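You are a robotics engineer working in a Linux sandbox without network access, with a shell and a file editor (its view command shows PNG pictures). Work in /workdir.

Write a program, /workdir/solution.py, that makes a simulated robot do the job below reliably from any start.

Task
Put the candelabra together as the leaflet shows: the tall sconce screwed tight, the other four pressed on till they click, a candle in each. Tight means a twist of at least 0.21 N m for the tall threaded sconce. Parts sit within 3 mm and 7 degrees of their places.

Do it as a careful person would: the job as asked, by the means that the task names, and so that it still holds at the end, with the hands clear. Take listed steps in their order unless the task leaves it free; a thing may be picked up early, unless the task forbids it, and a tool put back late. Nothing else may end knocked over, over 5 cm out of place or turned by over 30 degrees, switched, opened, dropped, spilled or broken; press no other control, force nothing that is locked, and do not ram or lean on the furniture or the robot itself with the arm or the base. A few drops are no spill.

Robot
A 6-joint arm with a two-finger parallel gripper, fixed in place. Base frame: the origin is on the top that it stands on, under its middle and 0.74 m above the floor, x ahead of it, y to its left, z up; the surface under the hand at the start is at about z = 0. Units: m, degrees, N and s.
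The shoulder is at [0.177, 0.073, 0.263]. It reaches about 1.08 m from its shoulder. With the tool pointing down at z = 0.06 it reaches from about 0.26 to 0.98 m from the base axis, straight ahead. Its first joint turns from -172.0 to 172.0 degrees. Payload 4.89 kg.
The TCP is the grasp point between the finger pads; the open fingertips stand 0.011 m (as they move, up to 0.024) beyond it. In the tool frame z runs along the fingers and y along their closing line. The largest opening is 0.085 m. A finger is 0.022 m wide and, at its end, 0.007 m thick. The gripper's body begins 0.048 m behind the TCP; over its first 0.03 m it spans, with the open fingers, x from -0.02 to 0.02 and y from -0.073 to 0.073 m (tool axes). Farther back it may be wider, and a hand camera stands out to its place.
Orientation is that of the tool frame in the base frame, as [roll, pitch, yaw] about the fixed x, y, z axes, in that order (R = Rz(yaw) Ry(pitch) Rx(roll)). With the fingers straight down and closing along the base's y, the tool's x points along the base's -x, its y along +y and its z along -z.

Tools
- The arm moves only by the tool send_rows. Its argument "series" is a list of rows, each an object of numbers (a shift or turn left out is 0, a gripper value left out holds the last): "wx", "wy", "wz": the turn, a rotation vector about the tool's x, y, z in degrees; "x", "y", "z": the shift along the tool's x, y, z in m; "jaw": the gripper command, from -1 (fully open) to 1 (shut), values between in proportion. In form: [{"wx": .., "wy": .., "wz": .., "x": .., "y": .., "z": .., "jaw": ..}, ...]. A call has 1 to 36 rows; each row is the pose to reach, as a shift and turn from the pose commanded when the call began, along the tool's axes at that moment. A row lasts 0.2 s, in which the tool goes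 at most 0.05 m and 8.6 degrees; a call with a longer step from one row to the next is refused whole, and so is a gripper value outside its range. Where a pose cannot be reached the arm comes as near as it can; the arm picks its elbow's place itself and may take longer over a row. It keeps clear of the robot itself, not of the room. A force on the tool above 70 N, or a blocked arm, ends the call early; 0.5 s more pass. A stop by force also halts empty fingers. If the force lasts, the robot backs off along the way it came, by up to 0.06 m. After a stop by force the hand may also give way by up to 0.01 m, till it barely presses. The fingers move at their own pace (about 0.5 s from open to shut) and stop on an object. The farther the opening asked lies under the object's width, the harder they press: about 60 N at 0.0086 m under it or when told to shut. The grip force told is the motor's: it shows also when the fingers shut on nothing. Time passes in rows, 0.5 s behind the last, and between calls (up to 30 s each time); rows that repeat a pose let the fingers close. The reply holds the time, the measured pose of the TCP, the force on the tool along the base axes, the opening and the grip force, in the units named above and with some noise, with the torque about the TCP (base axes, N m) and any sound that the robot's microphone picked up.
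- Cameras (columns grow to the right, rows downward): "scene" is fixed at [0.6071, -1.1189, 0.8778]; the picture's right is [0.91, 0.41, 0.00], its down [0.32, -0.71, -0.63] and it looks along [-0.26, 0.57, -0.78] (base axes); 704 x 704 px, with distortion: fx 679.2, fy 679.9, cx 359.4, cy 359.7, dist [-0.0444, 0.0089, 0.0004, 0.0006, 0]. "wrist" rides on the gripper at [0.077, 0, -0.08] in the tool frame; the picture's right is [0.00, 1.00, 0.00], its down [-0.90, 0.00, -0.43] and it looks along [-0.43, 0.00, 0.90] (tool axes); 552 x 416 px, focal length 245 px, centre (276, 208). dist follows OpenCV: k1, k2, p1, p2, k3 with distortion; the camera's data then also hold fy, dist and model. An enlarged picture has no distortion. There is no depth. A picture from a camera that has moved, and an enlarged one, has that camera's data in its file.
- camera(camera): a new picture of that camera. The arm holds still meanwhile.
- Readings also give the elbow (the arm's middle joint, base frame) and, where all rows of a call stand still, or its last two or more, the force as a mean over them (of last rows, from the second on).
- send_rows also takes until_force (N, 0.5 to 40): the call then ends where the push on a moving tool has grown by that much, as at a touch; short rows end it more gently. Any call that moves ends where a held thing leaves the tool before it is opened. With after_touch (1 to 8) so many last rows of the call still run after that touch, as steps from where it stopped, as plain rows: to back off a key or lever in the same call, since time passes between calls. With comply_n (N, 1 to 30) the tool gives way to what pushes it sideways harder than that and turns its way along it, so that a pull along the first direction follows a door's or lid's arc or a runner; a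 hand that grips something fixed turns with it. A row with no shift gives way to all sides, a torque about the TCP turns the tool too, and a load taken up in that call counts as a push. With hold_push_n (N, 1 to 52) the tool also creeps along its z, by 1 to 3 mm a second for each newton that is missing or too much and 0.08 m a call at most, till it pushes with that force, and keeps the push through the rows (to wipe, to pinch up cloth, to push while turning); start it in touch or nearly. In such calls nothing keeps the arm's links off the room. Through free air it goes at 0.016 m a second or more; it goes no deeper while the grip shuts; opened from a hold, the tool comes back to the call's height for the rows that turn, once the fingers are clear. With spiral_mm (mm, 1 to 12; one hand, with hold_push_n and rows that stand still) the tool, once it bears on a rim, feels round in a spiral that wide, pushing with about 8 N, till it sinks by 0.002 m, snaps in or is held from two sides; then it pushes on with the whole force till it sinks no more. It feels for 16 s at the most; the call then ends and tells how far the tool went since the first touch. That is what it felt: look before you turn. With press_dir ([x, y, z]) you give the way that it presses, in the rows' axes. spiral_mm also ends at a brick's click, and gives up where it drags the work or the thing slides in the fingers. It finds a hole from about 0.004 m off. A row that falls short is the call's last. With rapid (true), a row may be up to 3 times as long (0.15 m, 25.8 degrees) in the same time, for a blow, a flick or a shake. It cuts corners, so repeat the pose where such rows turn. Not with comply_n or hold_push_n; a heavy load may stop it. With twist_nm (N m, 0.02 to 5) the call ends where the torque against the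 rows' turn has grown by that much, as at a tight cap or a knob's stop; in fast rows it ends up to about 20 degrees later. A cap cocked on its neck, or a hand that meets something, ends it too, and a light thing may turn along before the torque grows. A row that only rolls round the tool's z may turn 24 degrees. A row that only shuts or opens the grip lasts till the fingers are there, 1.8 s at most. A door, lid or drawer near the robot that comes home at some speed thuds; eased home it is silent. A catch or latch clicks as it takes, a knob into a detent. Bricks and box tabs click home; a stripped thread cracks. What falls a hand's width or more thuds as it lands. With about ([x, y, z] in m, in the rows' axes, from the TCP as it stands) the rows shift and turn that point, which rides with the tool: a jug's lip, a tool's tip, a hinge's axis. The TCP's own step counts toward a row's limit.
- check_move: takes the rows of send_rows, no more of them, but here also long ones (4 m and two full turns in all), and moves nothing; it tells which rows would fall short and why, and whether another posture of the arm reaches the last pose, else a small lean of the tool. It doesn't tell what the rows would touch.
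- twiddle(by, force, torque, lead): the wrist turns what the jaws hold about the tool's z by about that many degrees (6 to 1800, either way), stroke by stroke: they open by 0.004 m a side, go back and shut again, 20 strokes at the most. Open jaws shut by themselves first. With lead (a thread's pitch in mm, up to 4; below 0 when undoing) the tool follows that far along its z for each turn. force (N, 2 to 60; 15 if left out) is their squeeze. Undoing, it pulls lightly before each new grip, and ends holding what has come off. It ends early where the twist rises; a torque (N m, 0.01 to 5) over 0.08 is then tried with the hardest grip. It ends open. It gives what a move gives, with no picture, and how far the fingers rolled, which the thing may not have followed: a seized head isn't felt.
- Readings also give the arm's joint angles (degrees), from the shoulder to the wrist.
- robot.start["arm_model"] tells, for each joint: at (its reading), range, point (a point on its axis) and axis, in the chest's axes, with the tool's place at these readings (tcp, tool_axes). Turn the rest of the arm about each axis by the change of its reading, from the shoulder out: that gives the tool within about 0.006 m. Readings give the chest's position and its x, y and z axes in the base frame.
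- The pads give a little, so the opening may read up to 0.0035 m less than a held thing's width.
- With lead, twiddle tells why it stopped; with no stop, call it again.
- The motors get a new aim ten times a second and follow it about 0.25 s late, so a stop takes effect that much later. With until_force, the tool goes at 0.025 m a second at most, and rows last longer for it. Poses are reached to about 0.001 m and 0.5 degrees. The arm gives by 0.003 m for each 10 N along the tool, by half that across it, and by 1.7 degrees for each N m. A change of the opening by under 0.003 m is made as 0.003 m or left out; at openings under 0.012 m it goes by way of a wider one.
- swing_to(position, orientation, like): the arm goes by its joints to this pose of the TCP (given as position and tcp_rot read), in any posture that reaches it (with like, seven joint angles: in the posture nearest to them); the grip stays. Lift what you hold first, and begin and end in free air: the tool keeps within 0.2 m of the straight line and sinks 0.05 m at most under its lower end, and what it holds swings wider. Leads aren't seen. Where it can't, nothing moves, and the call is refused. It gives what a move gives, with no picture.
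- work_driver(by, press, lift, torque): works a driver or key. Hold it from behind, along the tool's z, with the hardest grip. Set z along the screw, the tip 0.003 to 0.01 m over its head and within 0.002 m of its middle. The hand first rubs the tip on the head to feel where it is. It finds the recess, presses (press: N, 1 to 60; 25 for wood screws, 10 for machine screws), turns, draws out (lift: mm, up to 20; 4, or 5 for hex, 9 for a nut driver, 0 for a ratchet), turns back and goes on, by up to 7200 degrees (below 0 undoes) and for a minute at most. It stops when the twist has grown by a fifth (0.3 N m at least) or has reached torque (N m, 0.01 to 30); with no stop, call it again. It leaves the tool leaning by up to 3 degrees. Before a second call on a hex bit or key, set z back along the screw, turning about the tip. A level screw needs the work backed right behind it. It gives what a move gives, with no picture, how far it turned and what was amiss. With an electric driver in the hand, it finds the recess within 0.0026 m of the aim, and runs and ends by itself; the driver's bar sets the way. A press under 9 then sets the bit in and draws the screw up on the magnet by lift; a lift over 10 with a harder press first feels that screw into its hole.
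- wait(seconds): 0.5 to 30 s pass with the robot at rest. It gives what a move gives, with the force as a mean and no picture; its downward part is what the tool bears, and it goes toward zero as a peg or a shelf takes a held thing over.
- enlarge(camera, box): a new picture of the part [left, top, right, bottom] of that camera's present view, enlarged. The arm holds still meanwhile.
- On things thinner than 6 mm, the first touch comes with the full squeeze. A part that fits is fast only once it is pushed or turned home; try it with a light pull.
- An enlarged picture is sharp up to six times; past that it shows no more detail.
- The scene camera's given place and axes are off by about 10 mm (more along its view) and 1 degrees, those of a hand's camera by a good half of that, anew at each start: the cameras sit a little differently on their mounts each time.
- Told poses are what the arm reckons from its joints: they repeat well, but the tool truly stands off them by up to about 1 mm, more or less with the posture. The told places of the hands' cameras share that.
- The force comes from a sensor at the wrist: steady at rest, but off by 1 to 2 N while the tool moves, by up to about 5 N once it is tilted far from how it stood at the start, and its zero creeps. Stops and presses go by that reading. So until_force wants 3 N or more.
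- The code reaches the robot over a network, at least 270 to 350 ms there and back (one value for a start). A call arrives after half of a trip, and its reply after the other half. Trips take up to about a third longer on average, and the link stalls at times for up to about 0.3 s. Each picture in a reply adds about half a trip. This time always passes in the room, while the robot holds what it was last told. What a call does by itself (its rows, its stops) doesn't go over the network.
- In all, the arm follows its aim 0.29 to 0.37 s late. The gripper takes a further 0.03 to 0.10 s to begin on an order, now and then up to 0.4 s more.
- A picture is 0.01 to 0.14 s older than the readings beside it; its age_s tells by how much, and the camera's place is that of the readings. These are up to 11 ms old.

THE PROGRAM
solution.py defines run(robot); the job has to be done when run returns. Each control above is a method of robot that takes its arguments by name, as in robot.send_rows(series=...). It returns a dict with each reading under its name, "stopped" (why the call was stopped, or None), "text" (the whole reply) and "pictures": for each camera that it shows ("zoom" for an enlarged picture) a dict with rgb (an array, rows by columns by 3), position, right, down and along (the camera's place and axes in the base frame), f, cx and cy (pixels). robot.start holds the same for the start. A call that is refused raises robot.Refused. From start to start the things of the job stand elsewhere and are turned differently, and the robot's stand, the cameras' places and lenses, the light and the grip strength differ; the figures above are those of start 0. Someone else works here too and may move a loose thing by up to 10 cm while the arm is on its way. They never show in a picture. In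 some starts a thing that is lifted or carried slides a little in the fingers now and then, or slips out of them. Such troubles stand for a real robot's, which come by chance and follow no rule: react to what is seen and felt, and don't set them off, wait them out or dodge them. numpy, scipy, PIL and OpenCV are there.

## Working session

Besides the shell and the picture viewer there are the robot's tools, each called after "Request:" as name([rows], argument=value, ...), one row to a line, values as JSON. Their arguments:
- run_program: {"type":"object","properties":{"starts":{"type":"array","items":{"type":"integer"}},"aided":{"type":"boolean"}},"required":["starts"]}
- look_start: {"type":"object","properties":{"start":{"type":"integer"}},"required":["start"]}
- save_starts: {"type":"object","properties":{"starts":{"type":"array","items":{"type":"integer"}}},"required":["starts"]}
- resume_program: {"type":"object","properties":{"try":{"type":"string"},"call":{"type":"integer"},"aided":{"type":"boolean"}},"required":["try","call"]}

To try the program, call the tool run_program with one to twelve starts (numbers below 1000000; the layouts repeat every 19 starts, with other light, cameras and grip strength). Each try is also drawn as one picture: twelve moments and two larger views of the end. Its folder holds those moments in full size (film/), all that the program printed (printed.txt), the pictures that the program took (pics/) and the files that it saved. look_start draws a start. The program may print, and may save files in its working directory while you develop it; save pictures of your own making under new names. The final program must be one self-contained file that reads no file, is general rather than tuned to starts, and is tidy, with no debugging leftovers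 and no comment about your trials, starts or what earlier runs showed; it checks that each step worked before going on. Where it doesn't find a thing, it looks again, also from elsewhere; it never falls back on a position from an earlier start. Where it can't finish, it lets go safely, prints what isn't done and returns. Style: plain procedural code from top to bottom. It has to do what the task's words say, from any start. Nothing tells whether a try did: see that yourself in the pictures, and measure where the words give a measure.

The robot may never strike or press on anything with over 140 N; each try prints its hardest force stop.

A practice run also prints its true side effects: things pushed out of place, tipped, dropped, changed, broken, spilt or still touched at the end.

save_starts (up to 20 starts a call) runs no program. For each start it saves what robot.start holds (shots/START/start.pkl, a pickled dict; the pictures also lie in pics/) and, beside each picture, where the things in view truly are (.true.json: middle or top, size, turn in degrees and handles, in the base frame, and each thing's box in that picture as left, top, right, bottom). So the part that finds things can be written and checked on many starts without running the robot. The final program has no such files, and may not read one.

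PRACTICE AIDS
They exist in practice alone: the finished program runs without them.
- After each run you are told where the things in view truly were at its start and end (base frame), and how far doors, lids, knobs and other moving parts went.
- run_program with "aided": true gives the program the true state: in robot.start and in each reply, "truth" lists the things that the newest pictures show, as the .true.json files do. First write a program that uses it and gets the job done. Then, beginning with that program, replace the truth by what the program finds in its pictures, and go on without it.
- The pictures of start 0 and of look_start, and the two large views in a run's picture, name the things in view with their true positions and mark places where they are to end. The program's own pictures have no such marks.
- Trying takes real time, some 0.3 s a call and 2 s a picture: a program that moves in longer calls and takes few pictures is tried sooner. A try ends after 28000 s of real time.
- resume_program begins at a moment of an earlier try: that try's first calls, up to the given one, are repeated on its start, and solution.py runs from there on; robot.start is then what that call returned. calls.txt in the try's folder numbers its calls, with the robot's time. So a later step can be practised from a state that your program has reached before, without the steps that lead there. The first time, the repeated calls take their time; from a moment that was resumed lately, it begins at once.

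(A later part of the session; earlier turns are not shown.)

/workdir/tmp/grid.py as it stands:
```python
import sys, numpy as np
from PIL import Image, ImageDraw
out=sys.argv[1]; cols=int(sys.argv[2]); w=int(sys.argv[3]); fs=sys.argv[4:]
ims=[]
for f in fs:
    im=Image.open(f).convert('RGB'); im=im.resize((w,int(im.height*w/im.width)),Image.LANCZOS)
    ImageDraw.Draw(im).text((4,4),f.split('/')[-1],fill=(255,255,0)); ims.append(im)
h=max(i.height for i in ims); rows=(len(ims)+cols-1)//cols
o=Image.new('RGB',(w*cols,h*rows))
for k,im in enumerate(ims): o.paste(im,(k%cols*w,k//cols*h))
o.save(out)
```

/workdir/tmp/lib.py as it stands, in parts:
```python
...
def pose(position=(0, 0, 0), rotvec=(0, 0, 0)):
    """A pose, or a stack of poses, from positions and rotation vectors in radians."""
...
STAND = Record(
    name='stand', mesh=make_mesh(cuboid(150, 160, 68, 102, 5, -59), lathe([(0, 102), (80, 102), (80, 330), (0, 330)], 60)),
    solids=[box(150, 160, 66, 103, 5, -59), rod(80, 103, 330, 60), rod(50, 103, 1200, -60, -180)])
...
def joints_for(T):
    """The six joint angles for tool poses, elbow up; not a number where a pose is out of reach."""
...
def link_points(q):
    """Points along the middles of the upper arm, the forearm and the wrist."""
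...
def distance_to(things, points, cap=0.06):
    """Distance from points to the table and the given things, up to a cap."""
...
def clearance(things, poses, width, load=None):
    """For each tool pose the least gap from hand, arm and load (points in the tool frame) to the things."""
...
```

```bash
cd /workdir && cat src/b_arm.py
```

```text
# ---------------------------------------------------------------- the arm and the hand

SHOULDER = np.array([0.06, 0.0, 0.263])
UPPER_ARM, FOREARM, ARM_OFFSET, WRIST_LINK, HAND_LENGTH = 0.425, 0.3922, 0.1333, 0.1, 0.242
JOINT_LOW = np.radians([-166, -90, 10, -60, 22, -170])
JOINT_HIGH = np.radians([166, 108, 157, 265, 158, 170])
OPEN = 0.085
CAMERA = shift(0.077, 0, -0.0795) @ turn('y', -25.48) @ turn('z', 90)


def joints_for(T):
    """The six joint angles for tool poses, elbow up; not a number where a pose is out of reach."""
    along, across = T[..., :3, 2], T[..., :3, 0]
    wrist = T[..., :3, 3] - HAND_LENGTH * along - SHOULDER
    with np.errstate(invalid='ignore', divide='ignore'):
        pan = np.arctan2(wrist[..., 1], wrist[..., 0]) - np.arcsin(ARM_OFFSET / norm(wrist[..., :2]))
        ahead = np.stack([np.cos(pan), np.sin(pan), 0 * pan], -1)
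        side = np.cross(UP, ahead)
        link = np.cross(side, along)
        link /= norm(link)[..., None]
        end = wrist + WRIST_LINK * link
        x, z = dot(end, ahead), end[..., 2]
        elbow = np.arccos((x * x + z * z - UPPER_ARM ** 2 - FOREARM ** 2) / (2 * UPPER_ARM * FOREARM))
        lift = np.arctan2(x, z) - np.arctan2(FOREARM * np.sin(elbow), UPPER_ARM + FOREARM * np.cos(elbow))
        pitch = lift + elbow - np.arctan2(link[..., 2], -dot(link, ahead))
        roll = np.arctan2(dot(np.cross(link, across), along), dot(link, across))
        return np.stack([pan, lift, elbow, pitch, np.arccos(dot(side, along)), roll], -1)


def in_reach(q, spare=0.0):
    return ((q > JOINT_LOW + np.radians(spare)) & (q < JOINT_HIGH - np.radians(spare))).all(-1)


def arm_frames(q):
    """Frames at the shoulder, the elbow, the two wrist joints and the TCP."""
    q = np.degrees(np.moveaxis(q, -1, 0))
    shoulder = pose(SHOULDER) @ turn('z', q[0]) @ turn('y', q[1])
    elbow = shoulder @ shift(z=UPPER_ARM) @ turn('y', q[2])
    first = elbow @ shift(z=FOREARM) @ turn('y', -q[3])
    second = first @ shift(WRIST_LINK, ARM_OFFSET) @ turn('x', 90 - q[4])
    return shoulder, elbow, first, second, second @ turn('z', -q[5]) @ turn('y', 180) @ shift(z=HAND_LENGTH)


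def link_points(q):
    """Points along the middles of the upper arm, the forearm and the wrist."""
    shoulder, elbow, first, second, _ = arm_frames(q)
    return np.concatenate([
        apply(shoulder, np.linspace([0, 0.138, 0.2], [0, 0.138, UPPER_ARM], 6)),
        apply(elbow, np.linspace([0, 0, 0], [0, 0, FOREARM], 10)),
        apply(first, np.linspace([0, 0, 0], [0, ARM_OFFSET, 0], 4)),
        apply(second, np.linspace([-WRIST_LINK, 0, 0], [0, 0, 0], 3)),
        apply(second, np.linspace([0, 0, 0], [0, 0, -0.07], 3))], -2)


def fingertip(width):
    """How far the fingertips stand beyond the TCP."""
    return MM * np.interp(width / MM, [12, 25, 40, 60, 85], [25.1, 25.0, 23.6, 19.8, 11.5])


def finger_solids(width):
    y, tip = width / MM / 2, fingertip(width) / MM
    return [solid for s in (1, -1) for solid in (box(11, 3.7, tip - 37.5, tip, 0, s * (y + 3.7)),
                                                 box(11, 3.3, tip - 45, tip - 7, 0, s * (y + 10.7)),
                                                 box(19, 15, tip - 62, tip - 37, 0, s * (y + 15)))]


BODY_SOLIDS = [box(20, 72, -95, -48), rod(42, -170, -82), box(16, 17, -122, -83, -40), box(16, 17, -116, -80, 81)]
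BODY_POINTS = np.concatenate([solid_points(solid, 16 * MM) for solid in BODY_SOLIDS])


def hand_points(width):
    """Points on the hand in the tool frame, and the gap that each should keep beyond the least."""
    fingers = np.concatenate([solid_points(solid, spacing * MM)
                              for solid, spacing in zip(finger_solids(width), (6, 8, 12) * 2)])
    points = np.concatenate([fingers, BODY_POINTS])
    return points, np.interp(fingertip(width) - points[:, 2], [0.03, 0.07], [0, 0.005])


def distance_to(things, points, cap=0.06):
    """Distance from points to the table and the given things, up to a cap."""
    gap = np.minimum(points[..., 2], cap)
    flat, least = points.reshape(-1, 3), gap.reshape(-1)
    for thing in things:
        local = (flat - thing.T[:3, 3]) @ thing.T[:3, :3]
        solids = np.array(thing.kind.solids)
        low, high = (solids[:, :3] - solids[:, 3:6]).min(0) - cap, (solids[:, :3] + solids[:, 3:6]).max(0) + cap
        near = np.flatnonzero(((local > low) & (local < high)).all(1))
        for solid in solids if len(near) else ():
            least[near] = np.minimum(least[near], solid_distance(solid, local[near]))
    return gap


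def load_points(kind):
    return np.concatenate([solid_points(solid, 14 * MM) for solid in kind.solids])


def clearance(things, poses, width, load=None):
    """For each tool pose the least gap from hand, arm and load (points in the tool frame) to the things."""
    q = joints_for(poses)
    good = in_reach(q)
    gap = np.full(len(poses), -1.0)
    if good.any():
        points, extra = hand_points(width)
        if load is not None:
            points, extra = np.concatenate([points, load]), np.r_[extra, np.zeros(len(load))]
        links = link_points(q[good])
        body = apply(poses[good], BODY_POINTS[::5])
        gap[good] = np.min([(distance_to(things, apply(poses[good], points)) - extra).min(1),
                            distance_to(things, links, 0.12).min(1) - 0.06,
                            norm(body[:, :, None] - links[:, None, :16]).min((1, 2)) - 0.06], 0)
    return gap


# ---------------------------------------------------------------- moving

def tool_pose(job):
    return pose(job.reading['position'], Rotation.from_euler('xyz', job.reading['tcp_rot'], degrees=True).as_rotvec())


def obstacles(job, *besides):
    return [thing for thing in job.things if not any(thing is other for other in (job.held, *besides))]


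def held_points(job):
    return apply(job.grasp, load_points(job.held.kind)) if job.held else None


def take_reading(job, reading):
    """Keep the newest reading, and notice when a held part has left the fingers."""
    job.reading = reading
    if job.held:
        job.held.T = tool_pose(job) @ job.grasp
        if reading['width'] < job.held.kind.width - 5 * MM or 'left the' in (reading['stopped'] or ''):
            lost, job.held = job.held, None
            forget(job, lost)
            raise RuntimeError(f'the {lost.kind.name} slipped out of the fingers')
    return reading


def send(job, rows, **options):
    return take_reading(job, job.robot.send_rows(series=rows, **options))


def set_fingers(job, width):
    send(job, [{'jaw': float(np.clip(1 - 2 * width / OPEN, -1, 1))}])


def rows_for(start, poses):
    steps = inverse(start) @ poses
    return [dict(zip(('x', 'y', 'z', 'wx', 'wy', 'wz'), map(float, values)))
            for values in np.c_[steps[:, :3, 3], np.degrees(rotvec_of(steps))]]


def straight_leg(start, end, count=200):
    share = np.linspace(0, 1, count)[:, None]
    return pose(share * (end - start)[:3, 3]) @ start @ pose(rotvec=share * rotvec_of(inverse(start) @ end))


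def joint_leg(start, end, count=500):
    return arm_frames(np.linspace(joints_for(start), joints_for(end), count))[-1]


def leg_rows(leg, step):
    """How many rows of at most this step (and a matching turn) it takes to reach each pose of a leg."""
    moves = inverse(leg[:-1]) @ leg[1:]
    return np.r_[0, np.cumsum(np.maximum(norm(moves[:, :3, 3]) / step, np.degrees(norm(rotvec_of(moves))) / 7))]


def follow(job, leg, step=0.04):
    """Go along a leg, starting and stopping softly."""
    rows = leg_rows(leg, step)
    calls = int(np.ceil(rows[-1] / 24 + 1e-9))
    for call in range(calls):
        count = int(np.ceil(rows[-1] / calls)) + 2
        pace = np.minimum(np.minimum(np.arange(count), np.arange(count)[::-1]) + 1, 3)
        at = (call + np.cumsum(pace) / pace.sum()) * rows[-1] / calls
        poses = leg[np.minimum(np.searchsorted(rows, at - 1e-9), len(leg) - 1)]
        reading = send(job, rows_for(tool_pose(job), poses))
        if reading['stopped'] or norm((tool_pose(job) - poses[-1])[:3, 3]) > 0.012:
            raise RuntimeError(f"a move fell short ({reading['stopped']})")


def settle_at(job, goal, within=0.45 * MM):
    """Go straight to a pose nearby and correct until the tool reads that pose."""
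    for _ in range(4):
        miss = inverse(tool_pose(job)) @ goal
        if norm(miss[:3, 3]) < within and np.degrees(norm(rotvec_of(miss))) < 0.5:
            break
        follow(job, straight_leg(tool_pose(job), goal), 0.02)


def feel_to(job, goal, force, **options):
    """Go slowly and straight towards a pose; tell whether a touch ended the move."""
    start = tool_pose(job)
    count = int(np.clip(np.ceil(norm((goal - start)[:3, 3]) / (4 * MM)), 1, 36))
    rows = rows_for(start, straight_leg(start, goal, count + 1)[1:])
    return bool(send(job, rows, until_force=force, **options)['stopped'])


def drawn_in(T):
    """The pose, brought towards the shoulder as far as it takes to be in reach."""
    inward = np.r_[(SHOULDER - T[:3, 3])[:2], 0]
    options = pose(np.outer(np.arange(0, 0.3, 0.02), inward / norm(inward))) @ T
    return options[np.argmax(in_reach(joints_for(options)))]


def find_route(job, start, goal, width, load):
    """Legs from start to goal: straight out, across by the joints as low as is clear, straight in."""
    things = obstacles(job)
    ends = clearance(things, np.array([start, goal]), width, load)
    needs = np.array([min(ends[0], 0.012), min(ends.min(), 0.02), min(ends[1], 0.012)]) - 1 * MM
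    low = min(start[2, 3], goal[2, 3])
    detours = [[(0, 0, max(height - T[2, 3], 0)) for T in (start, goal)] for height in low + np.arange(0, 0.4, 0.04)]
    detours += list(np.random.default_rng(0).uniform([-0.12, -0.12, 0], [0.12, 0.12, 0.25], (40, 2, 3)))
    for out, back in detours:
        first, last = drawn_in(pose(out) @ start), drawn_in(pose(back) @ goal)
        if not in_reach(joints_for(np.array([first, last]))).all():
            continue
        legs = [straight_leg(start, first), joint_leg(first, last), straight_leg(last, goal)]
        for leg, need in zip(legs, needs):
            rows = leg_rows(leg, 0.012)
            poses = leg[np.searchsorted(rows, np.arange(0, rows[-1], 1.0))]
            if len(poses) and (clearance(things, poses, width, load).min() < max(need, -0.004)
                               or np.abs(np.diff(joints_for(poses), axis=0)).max(initial=0) > 1):
                break
        else:
            return [leg for leg in legs if leg_rows(leg, 0.04)[-1] > 0.01]
    return None


def travel(job, goal):
    """Take the tool to a pose by a clear route; tell whether there was one."""
    legs = find_route(job, tool_pose(job), goal, job.reading['width'], held_points(job))
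    for leg in legs or ():
        follow(job, leg, 0.02 if job.held and job.held.kind is FOOT else 0.04)
    return legs is not None
```

```bash
cd /workdir && cat src/c_vision.py tmp/x_collect.py tmp/vis0.py tmp/geofit.py
```

```text
# ---------------------------------------------------------------- pictures

def make_view(job, picture):
    """A wrist picture with its camera's told pose and the hand as it stood."""
    tool = tool_pose(job)
    told = pose(picture['position'], rotvec_of(np.c_[picture['right'], picture['down'], picture['along']]))
    job.told_offsets.append((told - tool @ CAMERA)[:3, 3])
    told[:3, 3] -= np.median(job.told_offsets, 0)
    return Record(rgb=picture['rgb'], told=told, tool=tool, f=picture['f'], width=job.reading['width'],
                  centre=np.array([picture['cx'], picture['cy']]) - 0.5,
                  smooth=cv2.GaussianBlur(picture['rgb'].astype(np.float32), (0, 0), 0.9))


def project(view, camera, points):
    local = apply(inverse(camera), points)
    return local[..., :2] / np.maximum(local[..., 2:], 0.005) * view.f + view.centre


def photograph(job, target, radius):
    """An enlarged wrist picture of a ball round the target."""
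    lens = job.robot.start['pictures']['wrist']
    height, width = lens['rgb'].shape[:2]
    x, y, z = apply(inverse(tool_pose(job) @ CAMERA @ job.mount), target)[0]
    half = np.array([width / height, 1]) * np.clip(lens['f'] * radius * norm([x, y, z]) / z ** 2, height / 12, height / 2)
    middle = np.clip([lens['cx'] + lens['f'] * x / z, lens['cy'] + lens['f'] * y / z], half, [width, height] - half)
    reply = job.robot.enlarge(camera='wrist', box=[int(round(edge)) for edge in (*(middle - half), *(middle + half))])
    return make_view(job, reply['pictures']['zoom'])


def hidden(mesh, eye, points):
    """Which points the mesh hides from the eye, all in the mesh's frame."""
    rays, centre = points - eye, mesh.middle - eye
    near = norm(np.cross(rays, centre)) < mesh.radius * norm(rays)
    if near.any():
        quads = mesh.quads - eye
        offset = dot(quads[:, 0], mesh.normals)
        front, rays = offset < 0, rays[near]
        hit = (rays @ mesh.normals[front].T) * (1 - 0.6 * MM / norm(rays))[:, None] < offset[front]
        for k in range(4):
            hit &= rays @ np.cross(quads[front, k], quads[front, (k + 1) % 4]).T <= 1e-12
        near[near] = hit.any(1)
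    return near


def hand_thing(view):
    bodies = [cuboid(*s[3:5], s[2] - s[5], s[2] + s[5], *s[:2]) for s in np.array(finger_solids(view.width)) / MM]
    return Record(kind=Record(mesh=make_mesh(*bodies, cuboid(20, 72, -95, -48))), T=view.tool)


def look_at(job, target, radius, distance=None, unlike=(), tilts=(0, -15, 15, -30, 30, -45, 45)):
    """Bring the camera to where it sees a ball round the target, from another side than the given views."""
    distance = distance or max(0.19, radius / 0.36)
    off_axis = np.clip(np.radians(30) - np.arctan(radius / distance), np.radians(8), np.radians(20))
    aim = CAMERA[:3, 3] + distance * np.array([-np.sin(off_axis), 0, np.cos(off_axis)])
    yaw, tilt, extra = grid(np.arange(0, 360, 20), tilts, (0, 0.05, 0.12))
    poses = pose(target) @ turn('z', yaw) @ turn('y', 180 + tilt) @ pose(-aim) @ shift(z=-extra)
    eyes, q = (poses @ CAMERA)[:, :3, 3], joints_for(poses)
    cost = np.abs(q - joints_for(tool_pose(job))) @ [1, 1, 1, 0.6, 0.6, 0.3] + np.abs(tilt) / 20 + 20 * extra
    for view in unlike:
        cost += np.maximum(0, 32 - angle_between(eyes - target, view.told[:3, 3] - target)) / 4
    others = [thing for thing in obstacles(job) if distance_to([thing], target[None] + UP * 1e-6)[0] > 0.4 * min(radius, 0.02)
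              or thing.kind in (STAND, LEAFLET)]
    sight = target + (eyes - target)[:, None] * np.linspace(0.1, 0.9, 30)[:, None]
    cost += 150 * np.maximum(0, min(radius, 0.03) - distance_to(others, sight).min(1))
    cost[~in_reach(q, 2)] = np.inf
    order = np.argsort(cost)[:np.isfinite(cost).sum()]
    for batch in np.array_split(order, len(order) // 20 + 1):
        clear = clearance(obstacles(job), poses[batch], job.reading['width'], held_points(job)) > 0.022
        for k in batch[clear][:3]:
            if travel(job, poses[k]):
                return photograph(job, target, radius)
    return None

import pickle
def forget(job, t): pass
KIND={'iron candelabra foot':FOOT,'long cross arm':LONG_ARM,'short cross arm':SHORT_ARM,'short red candle':CANDLE,'oak spacer bead':BEAD,'drip sconce':DRIP_SCONCE,'tall threaded sconce':TALL_SCONCE}
def run(robot):
    job=Record(robot=robot,reading=robot.start,held=None,mount=pose(),told_offsets=[],things=[Record(kind=STAND,T=pose())])
    tr=TRUTH[min(range(19),key=lambda s:norm(np.array(TRUTH[s]['pos'])-robot.start['position']))] if 0 else None
    ts=robot.start['truth']; ts=ts['things'] if isinstance(ts,dict) else ts
    cs=np.array([t['centre'] for t in ts if 'candle' in t['name']]); yaw=[t['yaw'] for t in ts if 'candle' in t['name']][0]
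    print(len(ts),len(cs),yaw)
    B=pose([*cs.mean(0)[:2],0])@turn('z',yaw)@shift(-0.275,0.059)
    if len(cs)<5: print('few candles')
    job.things+=[Record(kind=BOARD,T=B),Record(kind=LEAFLET,T=B@shift(-0.01,0.28))]
    parts=[]
    for t in ts:
        if t['name'] in KIND:
            k=KIND[t['name']]; parts.append(Record(kind=k,T=pose([*t['centre'][:2],t['foot_top_z'][0]])@turn('z',t['yaw']),c=np.array(t['centre'])))
    job.things+=parts
    out=[]
    def keep(tag,v):
        if v is None: print('no view',tag); return
        out.append(dict(tag=tag,rgb=v.rgb,told=v.told,tool=v.tool,f=v.f,width=v.width,centre=v.centre)); return v
    T=tool_pose(job); follow(job,straight_leg(T,shift(z=0.42-T[2,3])@T))
    keep('over',look_at(job,apply(B,np.array([0,0.03,0]))[0],0.45,0.72))
    r=robot.camera(camera='wrist'); keep('overfull',make_view(job,r['pictures']['wrist'])); tw=r['truth']
    r=robot.camera(camera='scene'); tsc=r['truth']; scene=r['pictures']['scene']
    foot=[p for p in parts if p.kind is FOOT][0]; vs=[]
    for tilts in [(0,)]*4+[(-25,),(25,),(-25,),(25,)]:
        v=keep('cal',look_at(job,foot.c-UP*0.02,0.095,0.25,vs,tilts))
        if v: vs.append(v)
    for x,y in ((-0.33,0.03),(0,0.03),(0.33,0.03),(0.33,-0.24),(0,-0.24),(-0.33,-0.24)):
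        keep('tile',look_at(job,apply(B,np.array([x,y,0]))[0],0.2,0.5))
    seen={}
    for p in parts:
        seen[p.kind.name]=seen.get(p.kind.name,0)+1
        if p.kind is FOOT or seen[p.kind.name]>(2 if p.kind is DRIP_SCONCE else 1): continue
        vs=[]
        for k in range(2):
            v=keep(p.kind.name,look_at(job,p.c,p.kind.mesh.radius+0.012,None,vs))
            if v: vs.append(v); out[-1]['c']=p.c
    pickle.dump(dict(views=out,truth=ts,tw=tw,tsc=tsc,scene=scene,B=B,offs=job.told_offsets),open('data.pkl','wb'))
import numpy as np, cv2
from scipy.spatial.transform import Rotation
def rot(v): return Rotation.from_rotvec(v).as_matrix()
def frame(p,R=np.eye(3)):
    T=np.eye(4); T[:3,:3]=R; T[:3,3]=p; return T
def apply(T,P): return P@T[:3,:3].T+T[:3,3]
def inv(T): return frame(-T[:3,:3].T@T[:3,3],T[:3,:3].T)
def lathe(profile,sides=40,x=0.0,y=0.0):
    a=np.arange(sides)*2*np.pi/sides
    k=2/(1+np.cos(np.pi/sides))
    return np.array([np.c_[x+k*r*np.cos(a),y+k*r*np.sin(a),np.full(sides,z)] for r,z in profile])/1000
def block(profile,x=0.0,y=0.0):
    return np.array([[[x+a,y+b,z],[x-a,y+b,z],[x-a,y-b,z],[x+a,y-b,z]] for a,b,z in profile])/1000
def mesh(*lofts):
    quads,ends,sides,flat=[],[],[],[]; base=0
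    for rings in lofts:
        nxt=np.roll(rings,-1,1)
        q=np.stack([rings[:-1],nxt[:-1],nxt[1:],rings[1:]],2)
        ids=base+np.arange(q.shape[0]*q.shape[1]).reshape(q.shape[:2]); base+=ids.size
        quads.append(q.reshape(-1,4,3)); flat.append(np.full(ids.size,0.99 if rings.shape[1]==4 else 0.5))
        ends+= [q[:,:,[0,1]].reshape(-1,2,3),q[:,:,[0,3]].reshape(-1,2,3)]
        sides+=[np.c_[ids.ravel(),np.roll(ids,1,0).ravel()],np.c_[ids.ravel(),np.roll(ids,1,1).ravel()]]
    quads,ends,sides,flat=map(np.concatenate,(quads,ends,sides,flat))
    n=np.cross(quads[:,2]-quads[:,0],quads[:,3]-quads[:,1]); n/=np.linalg.norm(n,axis=1,keepdims=True)+1e-15
    keep=np.linalg.norm(ends[:,0]-ends[:,1],axis=1)>1e-6
    ends,sides=ends[keep],sides[keep]
    return dict(quads=quads,normals=n,ends=ends,sides=sides,sharp=np.sum(n[sides[:,0]]*n[sides[:,1]],1)<flat[sides[:,0]])
def hidden(shape,eye,P):
    q=shape['quads']-eye; n=shape['normals']; h=np.sum(q[:,0]*n,1); front=h<0
    q,n,h=q[front],n[front],h[front]; d=P-eye
    hit=(d@n.T)*(1-0.0006/np.linalg.norm(d,axis=1))[:,None]<h
    for k in range(4): hit&=d@np.cross(q[:,k],q[:,(k+1)%4]).T<=1e-12
    return hit.any(1)
def project(view,P):
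    c=apply(inv(view['T']),P)
    return c[...,:2]/np.maximum(c[...,2:],1e-3)*view['f']+view['c']
def contour(shape,T,view,count=300,blockers=()):
    eye=apply(inv(T),view['T'][:3,3])
    front=np.sum((eye-shape['quads'][:,0])*shape['normals'],1)>0
    a,b=front[shape['sides']].T
    ids=np.flatnonzero((a!=b)|(a&shape['sharp']))
    px=project(view,apply(T,shape['ends'][ids])); step=px[:,1]-px[:,0]; length=np.linalg.norm(step,axis=1)+1e-9
    run=np.cumsum(length); at=np.arange(2.0,run[-1],max(4.0,run[-1]/(3*count)))
    k=np.searchsorted(run,at); s=(1-(run[k]-at)/length[k])[:,None]
    e=ids[k]; P=shape['ends'][e,0]*(1-s)+shape['ends'][e,1]*s
    X=apply(T,P); uv=project(view,X); h,w=view['rgb'].shape[:2]
    ok=(uv>4).all(1)&(uv[:,0]<w-5)&(uv[:,1]<h-5)
    ok[ok]=~hidden(shape,eye,P[ok])
    for other,U in blockers: ok[ok]=~hidden(other,apply(inv(U),view['T'][:3,3]),apply(inv(U),X[ok]))
    tangent=(step/length[:,None])[k]
    return X[ok],uv[ok],tangent[ok],(a!=b)[e][ok],e[ok],s[ok]
MIX=np.array([[0.33,0.34,0.33],[0.7,0,-0.7],[-0.5,1.0,-0.5]],np.float32)
def features(rgb):
    return np.log(cv2.GaussianBlur(rgb.astype(np.float32),(0,0),0.9)+25)@MIX.T
def edges(view,uv,tangent,reach):
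    normal=tangent[:,::-1]*[1,-1]; t=np.arange(-reach-2,reach+3.0)
    prof=0
    for s in (-2,0,2):
        g=((uv+s*tangent)[:,None]+t[None,:,None]*normal[:,None]).astype(np.float32)
        prof=prof+cv2.remap(view['feat'],g[...,0],g[...,1],cv2.INTER_LINEAR,borderMode=cv2.BORDER_REPLICATE)/3
    g=np.linalg.norm(prof[:,2:]-prof[:,:-2],axis=2)/2
    l,m,r=g[:,:-2],g[:,1:-1],g[:,2:]
    peak=(m>l)&(m>=r)
    off=t[2:-2]+0.5*(l-r)/np.minimum(l-2*m+r,-1e-9)*peak
    return normal,off,peak*m**2/(m**2+0.03**2)
def draw(view,items,scale=1):
    im=cv2.resize(view['rgb'],None,fx=scale,fy=scale,interpolation=cv2.INTER_CUBIC)
    for shape,T in items:
        X,uv,*_=contour(shape,T,view)
        for u in (uv+0.5)*scale-0.5: cv2.circle(im,(int(u[0]*16),int(u[1]*16)),10,(0,255,0),-1,cv2.LINE_AA,4)
    return im
def make_view(p,mount=np.eye(4),shift=np.zeros(3)):
    C=np.c_[p['right'],p['down'],p['along']]; u,_,vt=np.linalg.svd(C)
    told=frame(np.array(p['position'])-shift,u@vt)
    return dict(rgb=p['rgb'],feat=features(p['rgb']),told=told,T=told@mount,f=p['f'],c=np.array([p['cx'],p['cy']])-0.5)
import sys; sys.path.insert(0,'/workdir/tmp')
from vis0 import *
from PIL import Image
def geofit(G,shapes,poses,views,tags,sched,mount=None,fixed=(),viewprior=(0.0003,0.0005),gsig=2.0,pin=()):
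    G=dict(G); G0=dict(G); names=list(poses); keys=[k for k in G if k not in fixed]
    mount=np.eye(4) if mount is None else mount; dv=np.zeros((len(views),6))
    nP=6+6*len(names)+len(keys)+6*len(views)
    for sig,freeg in sched:
        sh=shapes(G); dsh=[]
        if freeg:
            for k in keys:
                g=dict(G); g[k]+=0.01; dsh.append(shapes(g))
        Js,offs,ws,sc=[],[],[],[]
        for i,(v,tl) in enumerate(zip(views,tags)):
          v['T']=v['told']@mount@frame(dv[i,:3],rot(dv[i,3:]))
          for t in tl:
            T=poses[t]; s_=sh[t.split('#')[0]]; X,uv,tan,sil,e,s=contour(s_,T,v,blockers=[(sh[o.split('#')[0]],poses[o]) for o in tl if o!=t])
            if not len(X): continue
            C,o=v['T'][:3,:3],v['T'][:3,3]; c=(X-o)@C; ppm=v['f']/c[:,2]
            n,off,w=edges(v,uv,tan,int(np.clip(3*sig*ppm.mean(),4,70)))
            g=(np.c_[n,-(n*c[:,:2]).sum(1)/c[:,2]]*ppm[:,None])@C.T
            J=np.zeros((len(X),nP)); Jc=-np.c_[g@C,np.cross(X-o,g)@C]
            J[:,:6]=Jc; k=6+6*names.index(t); J[:,k:k+6]=np.c_[g,np.cross(X-T[:3,3],g)]
            k=6+6*len(names)
            for j,d in enumerate(dsh):
                de=(d[t.split('#')[0]]['ends'][e]-s_['ends'][e])/0.01
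                J[:,k+j]=(((de[:,0]*(1-s)+de[:,1]*s)@T[:3,:3].T)*g).sum(1)
            k+=len(keys)+6*i; J[:,k:k+6]=Jc
            Js.append(J); offs.append(off); ws.append(w); sc.append(np.maximum(sig*ppm,0.8)[:,None])
        pri=np.r_[[0.01]*3,[0.02]*3,np.concatenate([[0.01,0.01,1e-6,1e-5,1e-5,0.1] if t in pin else [0.01]*3+[0.1]*3 for t in names]),[gsig]*len(keys),([viewprior[0]]*3+[viewprior[1]]*3)*len(views)]
        x0=np.r_[np.zeros(6+6*len(names)),[G[k]-G0[k] for k in keys],dv.ravel()]
        x=np.zeros(nP)
        for it in range(6):
            H=np.diag(1/pri**2); b=-x0/pri**2; res=[]
            for J,off,w,s in zip(Js,offs,ws,sc):
                r=off-(J@x)[:,None]; p=w*np.exp(-0.5*(r/s)**2); q=p.sum(1); tgt=(p*off).sum(1)/(q+1e-9); W=q/(q+0.15)/s[:,0]**2/10
                H+=J.T@(J*W[:,None]); b+=J.T@(W*tgt); res.append((q/(q+0.15)).mean())
            x=np.linalg.solve(H,b)
        mount=mount@frame(x[:3],rot(x[3:6]))
        for i,t in enumerate(names):
            d=x[6+6*i:12+6*i]; poses[t]=frame(poses[t][:3,3]+d[:3],rot(d[3:])@poses[t][:3,:3])
        k=6+6*len(names)
        for j,kk in enumerate(keys): G[kk]+=x[k+j]
        dv+=x[k+len(keys):].reshape(-1,6)
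    sd=np.sqrt(np.diag(np.linalg.inv(H)))
    np.set_printoptions(suppress=True,linewidth=200)
    print('mount',(mount[:3,3]*1000).round(2),Rotation.from_matrix(mount[:3,:3]).as_rotvec(degrees=True).round(2),'sd',(sd[:6]*1000).round(2))
    for t in names: print(t,(poses[t][:3,3]*1000).round(2),poses[t][:3,2].round(3),np.degrees(np.arctan2(poses[t][1,0],poses[t][0,0])).round(1))
    print(' '.join(f'{kk}={G[kk]:.2f}({sd[k+j]:.2f})' for j,kk in enumerate(keys)))
    print('inl',np.round(res,2)); print('view rms',(dv.std(0)*1000).round(2))
    return G,mount,dv
```

```bash
cd /workdir && cat tmp/show.py tmp/t1.py tmp/pr.sh; ls runs shots/1; python -c "
import pickle
for s in range(19):
    d=pickle.load(open(f'shots/{s}/start.pkl','rb'))
    print(s,d['position'],d['tcp_rot'],d['joint angles'],[round(x,3) for x in d['pictures']['scene']['position']])
print(d.keys()); print(d['pictures']['scene'].keys()); print(d['pictures']['wrist'].keys())
"
```

```text
import sys,pickle,numpy as np,cv2
from PIL import Image
def sheet(ims,cols,w,out,labels=None):
    rs=[cv2.resize(i,(w,int(round(i.shape[0]*w/i.shape[1]))),interpolation=cv2.INTER_AREA) for i in ims]; h=max(i.shape[0] for i in rs)
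    o=np.zeros((h*((len(rs)+cols-1)//cols),w*cols,3),np.uint8)
    for k,i in enumerate(rs):
        i=np.ascontiguousarray(i)
        if labels: cv2.putText(i,str(labels[k]),(3,13),0,0.45,(255,255,0),1,cv2.LINE_AA)
        o[k//cols*h:k//cols*h+i.shape[0],k%cols*w:(k%cols+1)*w]=i
    Image.fromarray(o).save(out)
if __name__=='__main__':
    d=pickle.load(open(sys.argv[1],'rb')); sheet([v['rgb'] for v in d['views']],6,320,'tmp/g.png',[v['tag'] for v in d['views']])
import sys,time; sys.path.insert(0,'/workdir/tmp')
from lib import *
import core0
np.set_printoptions(suppress=True,precision=4,linewidth=200)
print(CAMERA)
T=shift(0.3,-0.5,0.1)@turn('z',30)@turn('y',200)
q=joints_for(T); print(np.degrees(q),core0.joints(T[:3,3],T[:3,:3],1)); print(np.abs(arm_frames(q)[-1]-T).max())
print(len(hand_points(0.04)[0]), [len(load_points(k)) for k in PARTS])
things=[Record(kind=STAND,T=pose()),Record(kind=BOARD,T=shift(0.295,-0.55)@turn('z',90)),Record(kind=LEAFLET,T=shift(0.013,-0.56)@turn('z',90)),Record(kind=FOOT,T=shift(0.3,-0.5,0.009))]+[Record(kind=CANDLE,T=shift(0.38,-0.335+0.06*k,0.013)) for k in range(3)]
job=Record(things=things,held=None)
A=shift(0.3,-0.8,0.08)@turn('y',180); B=shift(0.3,-0.25,0.1)@turn('z',100)@turn('y',180)
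t=time.time(); legs=find_route(job,A,B,0.04,None); print(time.time()-t,[ (l[0][:3,3],l[-1][:3,3]) for l in legs])
t=time.time(); print(clearance(things,joint_leg(A,B,100),0.04)[::10],time.time()-t)
sed 's/time_s: //; s/position: //; s/tcp_rot: //; s/ft_force: [^|]*| mean force:/mf/; s/ft_force/f/; s/torque:/t/; s/grasp_force/g/; s/width/w/; s/the force on the tool changed[^|]*/TOUCH/' $1 | cut -c1-420
runs:
002_start1
003_start9
004_start9
005_start9
006_start9
007_start9
008_start9
009_start9
010_start9
011_start9
012_start9
013_start9
014_start9
015_start9
016_start9
017_start9
018_start9
019_start13
019_start15
020_start0
020_start1
020_start2
020_start3
020_start4
020_start5
020_start6
020_start7
020_start8

shots/1:
pics
start.pkl
0 [0.4732, -0.4133, 0.2765] [-180.0, 0.0, -179.9] [-58.3, 14.9, 0.0, 98.5, 113.3, 90.0, -58.3] [np.float64(0.607), np.float64(-1.119), np.float64(0.878)]
1 [-0.0138, -0.5553, 0.2914] [-180.0, 0.0, -180.0] [-111.4, 10.9, 0.0, 101.1, 112.0, 90.0, -111.4] [np.float64(0.536), np.float64(-0.679), np.float64(1.058)]
2 [0.5774, -0.061, 0.2844] [-180.0, 0.0, 180.0] [-21.6, 6.1, 0.0, 107.8, 113.9, 90.0, -21.6] [np.float64(0.936), np.float64(0.118), np.float64(1.021)]
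3 [0.5946, -0.2331, 0.2594] [180.0, 0.0, -180.0] [-36.8, 15.7, 0.0, 100.2, 115.9, 90.1, -36.8] [np.float64(0.601), np.float64(-0.647), np.float64(1.049)]
4 [0.4681, -0.3556, 0.2801] [-179.8, 0.1, -179.9] [-55.4, 9.0, 0.0, 105.3, 114.4, 90.0, -55.4] [np.float64(0.522), np.float64(-0.786), np.float64(0.977)]
5 [0.3676, -0.4638, 0.2798] [179.9, -0.1, 180.0] [-70.4, 11.1, 0.0, 102.6, 113.7, 90.0, -70.4] [np.float64(0.48), np.float64(-1.046), np.float64(0.897)]
6 [0.4583, -0.3915, 0.3038] [-179.9, 0.0, -179.9] [-58.4, 10.1, 0.0, 100.2, 110.3, 90.0, -58.4] [np.float64(0.727), np.float64(0.087), np.float64(0.677)]
7 [-0.0488, -0.5585, 0.3021] [180.0, 0.0, 179.8] [-114.6, 11.6, 0.0, 98.6, 110.2, 90.0, -114.4] [np.float64(0.692), np.float64(-0.76), np.float64(1.346)]
8 [0.1811, -0.4479, 0.2829] [-179.9, 0.0, -180.0] [-91.7, -1.7, 0.0, 116.2, 114.6, 90.0, -91.7] [np.float64(0.586), np.float64(-0.752), np.float64(1.027)]
9 [0.5455, -0.3315, 0.3573] [-180.0, 0.1, -179.9] [-47.5, 11.9, 0.0, 89.8, 101.8, 89.9, -47.6] [np.float64(0.667), np.float64(-0.713), np.float64(0.997)]
10 [0.332, -0.5051, 0.3366] [-180.0, 0.0, 180.0] [-75.2, 10.8, 0.0, 94.3, 105.0, 90.0, -75.2] [np.float64(0.592), np.float64(-1.069), np.float64(0.839)]
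11 [0.4424, -0.2668, 0.3189] [180.0, 0.0, -180.0] [-51.6, -3.3, 0.0, 112.1, 108.8, 90.0, -51.6] [np.float64(0.554), np.float64(-0.611), np.float64(1.068)]
12 [0.0299, -0.5279, 0.3363] [-180.0, 0.0, 180.0] [-108.0, 4.7, 0.0, 101.4, 106.0, 90.0, -107.9] [np.float64(0.685), np.float64(-1.12), np.float64(0.758)]
13 [0.2607, -0.3518, 0.272] [-179.9, 0.0, 179.9] [-79.6, -9.8, 0.0, 125.2, 115.5, 90.0, -79.5] [np.float64(0.522), np.float64(-0.772), np.float64(1.017)]
14 [0.4543, -0.185, 0.3521] [-179.9, -0.1, 180.0] [-43.0, -9.1, 0.0, 112.1, 103.0, 90.1, -43.0] [np.float64(0.619), np.float64(-0.393), np.float64(1.032)]
15 [0.2982, 0.3378, 0.3089] [179.9, 0.0, 179.9] [35.9, -10.7, 0.0, 120.1, 109.4, 90.0, 36.0] [np.float64(0.819), np.float64(0.04), np.float64(1.069)]
16 [0.0827, -0.5973, 0.3363] [-180.0, 0.1, -180.0] [-100.8, 14.0, 0.0, 90.3, 104.3, 89.9, -100.8] [np.float64(0.55), np.float64(0.175), np.float64(0.6)]
17 [0.2124, -0.4315, 0.263] [-179.9, 0.0, -180.0] [-87.6, -1.3, 0.0, 119.1, 117.9, 90.0, -87.7] [np.float64(0.74), np.float64(-1.112), np.float64(0.682)]
18 [0.2696, -0.4502, 0.2741] [-180.0, 0.0, -180.0] [-80.7, 3.4, 0.0, 112.5, 115.9, 90.0, -80.7] [np.float64(0.698), np.float64(-0.772), np.float64(1.031)]
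dict_keys(['stopped', 'text', 'time_s', 'position', 'tcp_rot', 'ft_force', 'torque', 'width', 'grasp_force', 'joint angles', 'elbow', 'chest position', 'chest axes', 'pictures', 'arm_model'])
dict_keys(['position', 'right', 'down', 'along', 'f', 'cx', 'cy', 'fy', 'dist', 'model', 'age_s', 'rgb'])
dict_keys(['position', 'right', 'down', 'along', 'f', 'cx', 'cy', 'age_s', 'rgb'])
```

View /workdir/tmp/g.png

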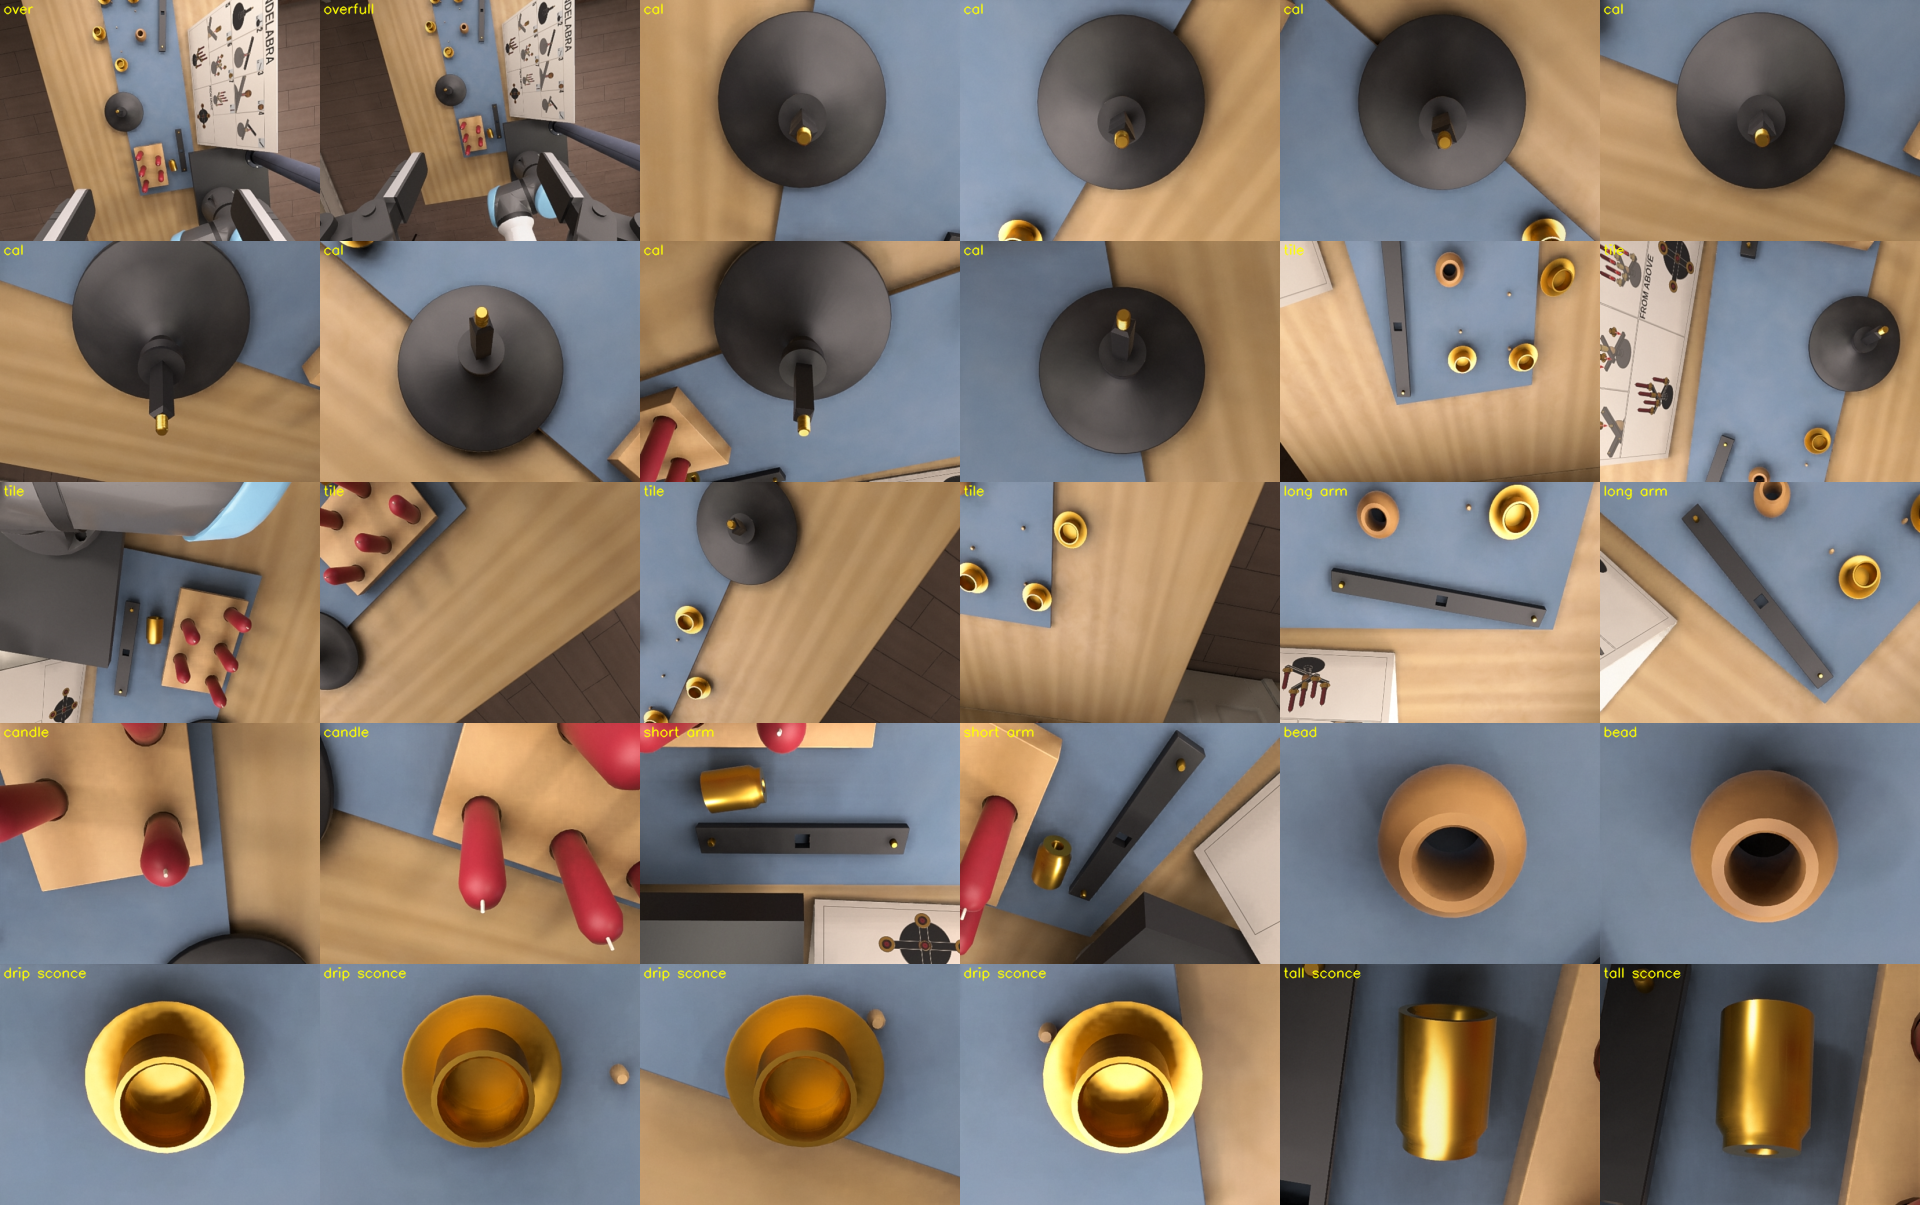

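```bash
cd /workdir && cat runs/020_start1/printed.txt | head -5; cat runs/020_start1/calls.txt | cut -c1-200; cat > tmp/t2.py <<'E'
import sys,time,pickle; sys.path.insert(0,'/workdir/tmp')
from lib import *
np.set_printoptions(suppress=True,precision=4,linewidth=200)
for s in (1,7,12,16):
    d=pickle.load(open(f'shots/{s}/start.pkl','rb'))
    T=pose(d['position'],Rotation.from_euler('xyz',d['tcp_rot'],degrees=True).as_rotvec())
    for z in (T[2,3],0.42):
        T[2,3]=z; q=joints_for(T); 
        st=[Record(kind=STAND,T=pose())]
        print(s,z,np.degrees(q),clearance(st,T[None],0.085),distance_to(st,link_points(q),0.12).round(3))
E
python tmp/t2.py; ls runs/020_start1
```

```text
16 5 90.0
no view over
no view cal
no view cal
no view cal
1 2.1 s send_rows
2 19.6 s camera
3 20.2 s camera
1 0.2914 [-111.3364   10.9114  101.088   111.9993   90.     -111.3364] [-0.0627] [ 0.12   0.12   0.12   0.12   0.12   0.12   0.089  0.052  0.018 -0.003  0.006  0.035  0.071  0.109  0.12   0.12   0.12   0.12   0.12   0.12   0.12   0.12   0.12   0.12   0.12   0.12 ]
1 0.42 [-111.3364    7.1028   86.2209   93.3237   90.     -111.3364] [-0.0613] [ 0.12   0.12   0.12   0.12   0.12   0.12   0.115  0.074  0.035  0.004 -0.001  0.025  0.062  0.103  0.12   0.12   0.12   0.12   0.12   0.12   0.12   0.12   0.12   0.12   0.12   0.12 ]
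7 0.3021 [-114.5722   11.5428   98.6383  110.1811   90.     -114.3722] [-0.0752] [ 0.12   0.12   0.12   0.12   0.12   0.12   0.083  0.044  0.008 -0.015 -0.001  0.033  0.072  0.111  0.12   0.12   0.12   0.12   0.12   0.12   0.12   0.12   0.12   0.12   0.12   0.12 ]
7 0.42 [-114.5722    8.3278   84.8174   93.1452   90.     -114.3722] [-0.0695] [ 0.12   0.12   0.12   0.12   0.12   0.12   0.106  0.064  0.024 -0.01  -0.009  0.024  0.064  0.106  0.12   0.12   0.12   0.12   0.12   0.12   0.12   0.12   0.12   0.12   0.12   0.12 ]
12 0.3363 [-107.8652    4.6863  101.3402  106.0265   90.     -107.8652] [-0.0507] [0.12  0.12  0.12  0.12  0.12  0.12  0.12  0.094 0.057 0.026 0.009 0.019 0.048 0.084 0.12  0.12  0.12  0.12  0.12  0.12  0.12  0.12  0.12  0.12  0.12  0.12 ]
12 0.42 [-107.8652    2.7391   90.9909   93.73     90.     -107.8652] [-0.0494] [0.12  0.12  0.12  0.12  0.12  0.12  0.12  0.106 0.067 0.032 0.011 0.016 0.044 0.081 0.12  0.12  0.12  0.12  0.12  0.12  0.12  0.12  0.12  0.12  0.12  0.12 ]
16 0.3363 [-100.7502   13.9792   90.3522  104.3127   89.9018 -100.7503] [-0.0248] [0.12  0.12  0.12  0.12  0.12  0.12  0.078 0.05  0.035 0.04  0.061 0.092 0.12  0.12  0.12  0.12  0.12  0.12  0.12  0.12  0.12  0.12  0.12  0.12  0.12  0.12 ]
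16 0.42 [-100.7502   12.3354   80.0255   92.3422   89.9018 -100.7503] [-0.023] [0.12  0.12  0.12  0.12  0.12  0.12  0.087 0.056 0.037 0.037 0.057 0.088 0.12  0.12  0.12  0.12  0.12  0.12  0.12  0.12  0.12  0.12  0.12  0.12  0.12  0.12 ]
calls.txt
data.pkl
film
film.png
pics
printed.txt
solution.py
```

```bash
cd /workdir && python tmp/grid.py tmp/g.png 4 480 shots/1/pics/*scene.png shots/7/pics/*scene.png shots/12/pics/*scene.png shots/16/pics/*scene.png shots/1/pics/*wrist.png shots/7/pics/*wrist.png shots/12/pics/*wrist.png shots/16/pics/*wrist.png
```

```text
(no output)
```

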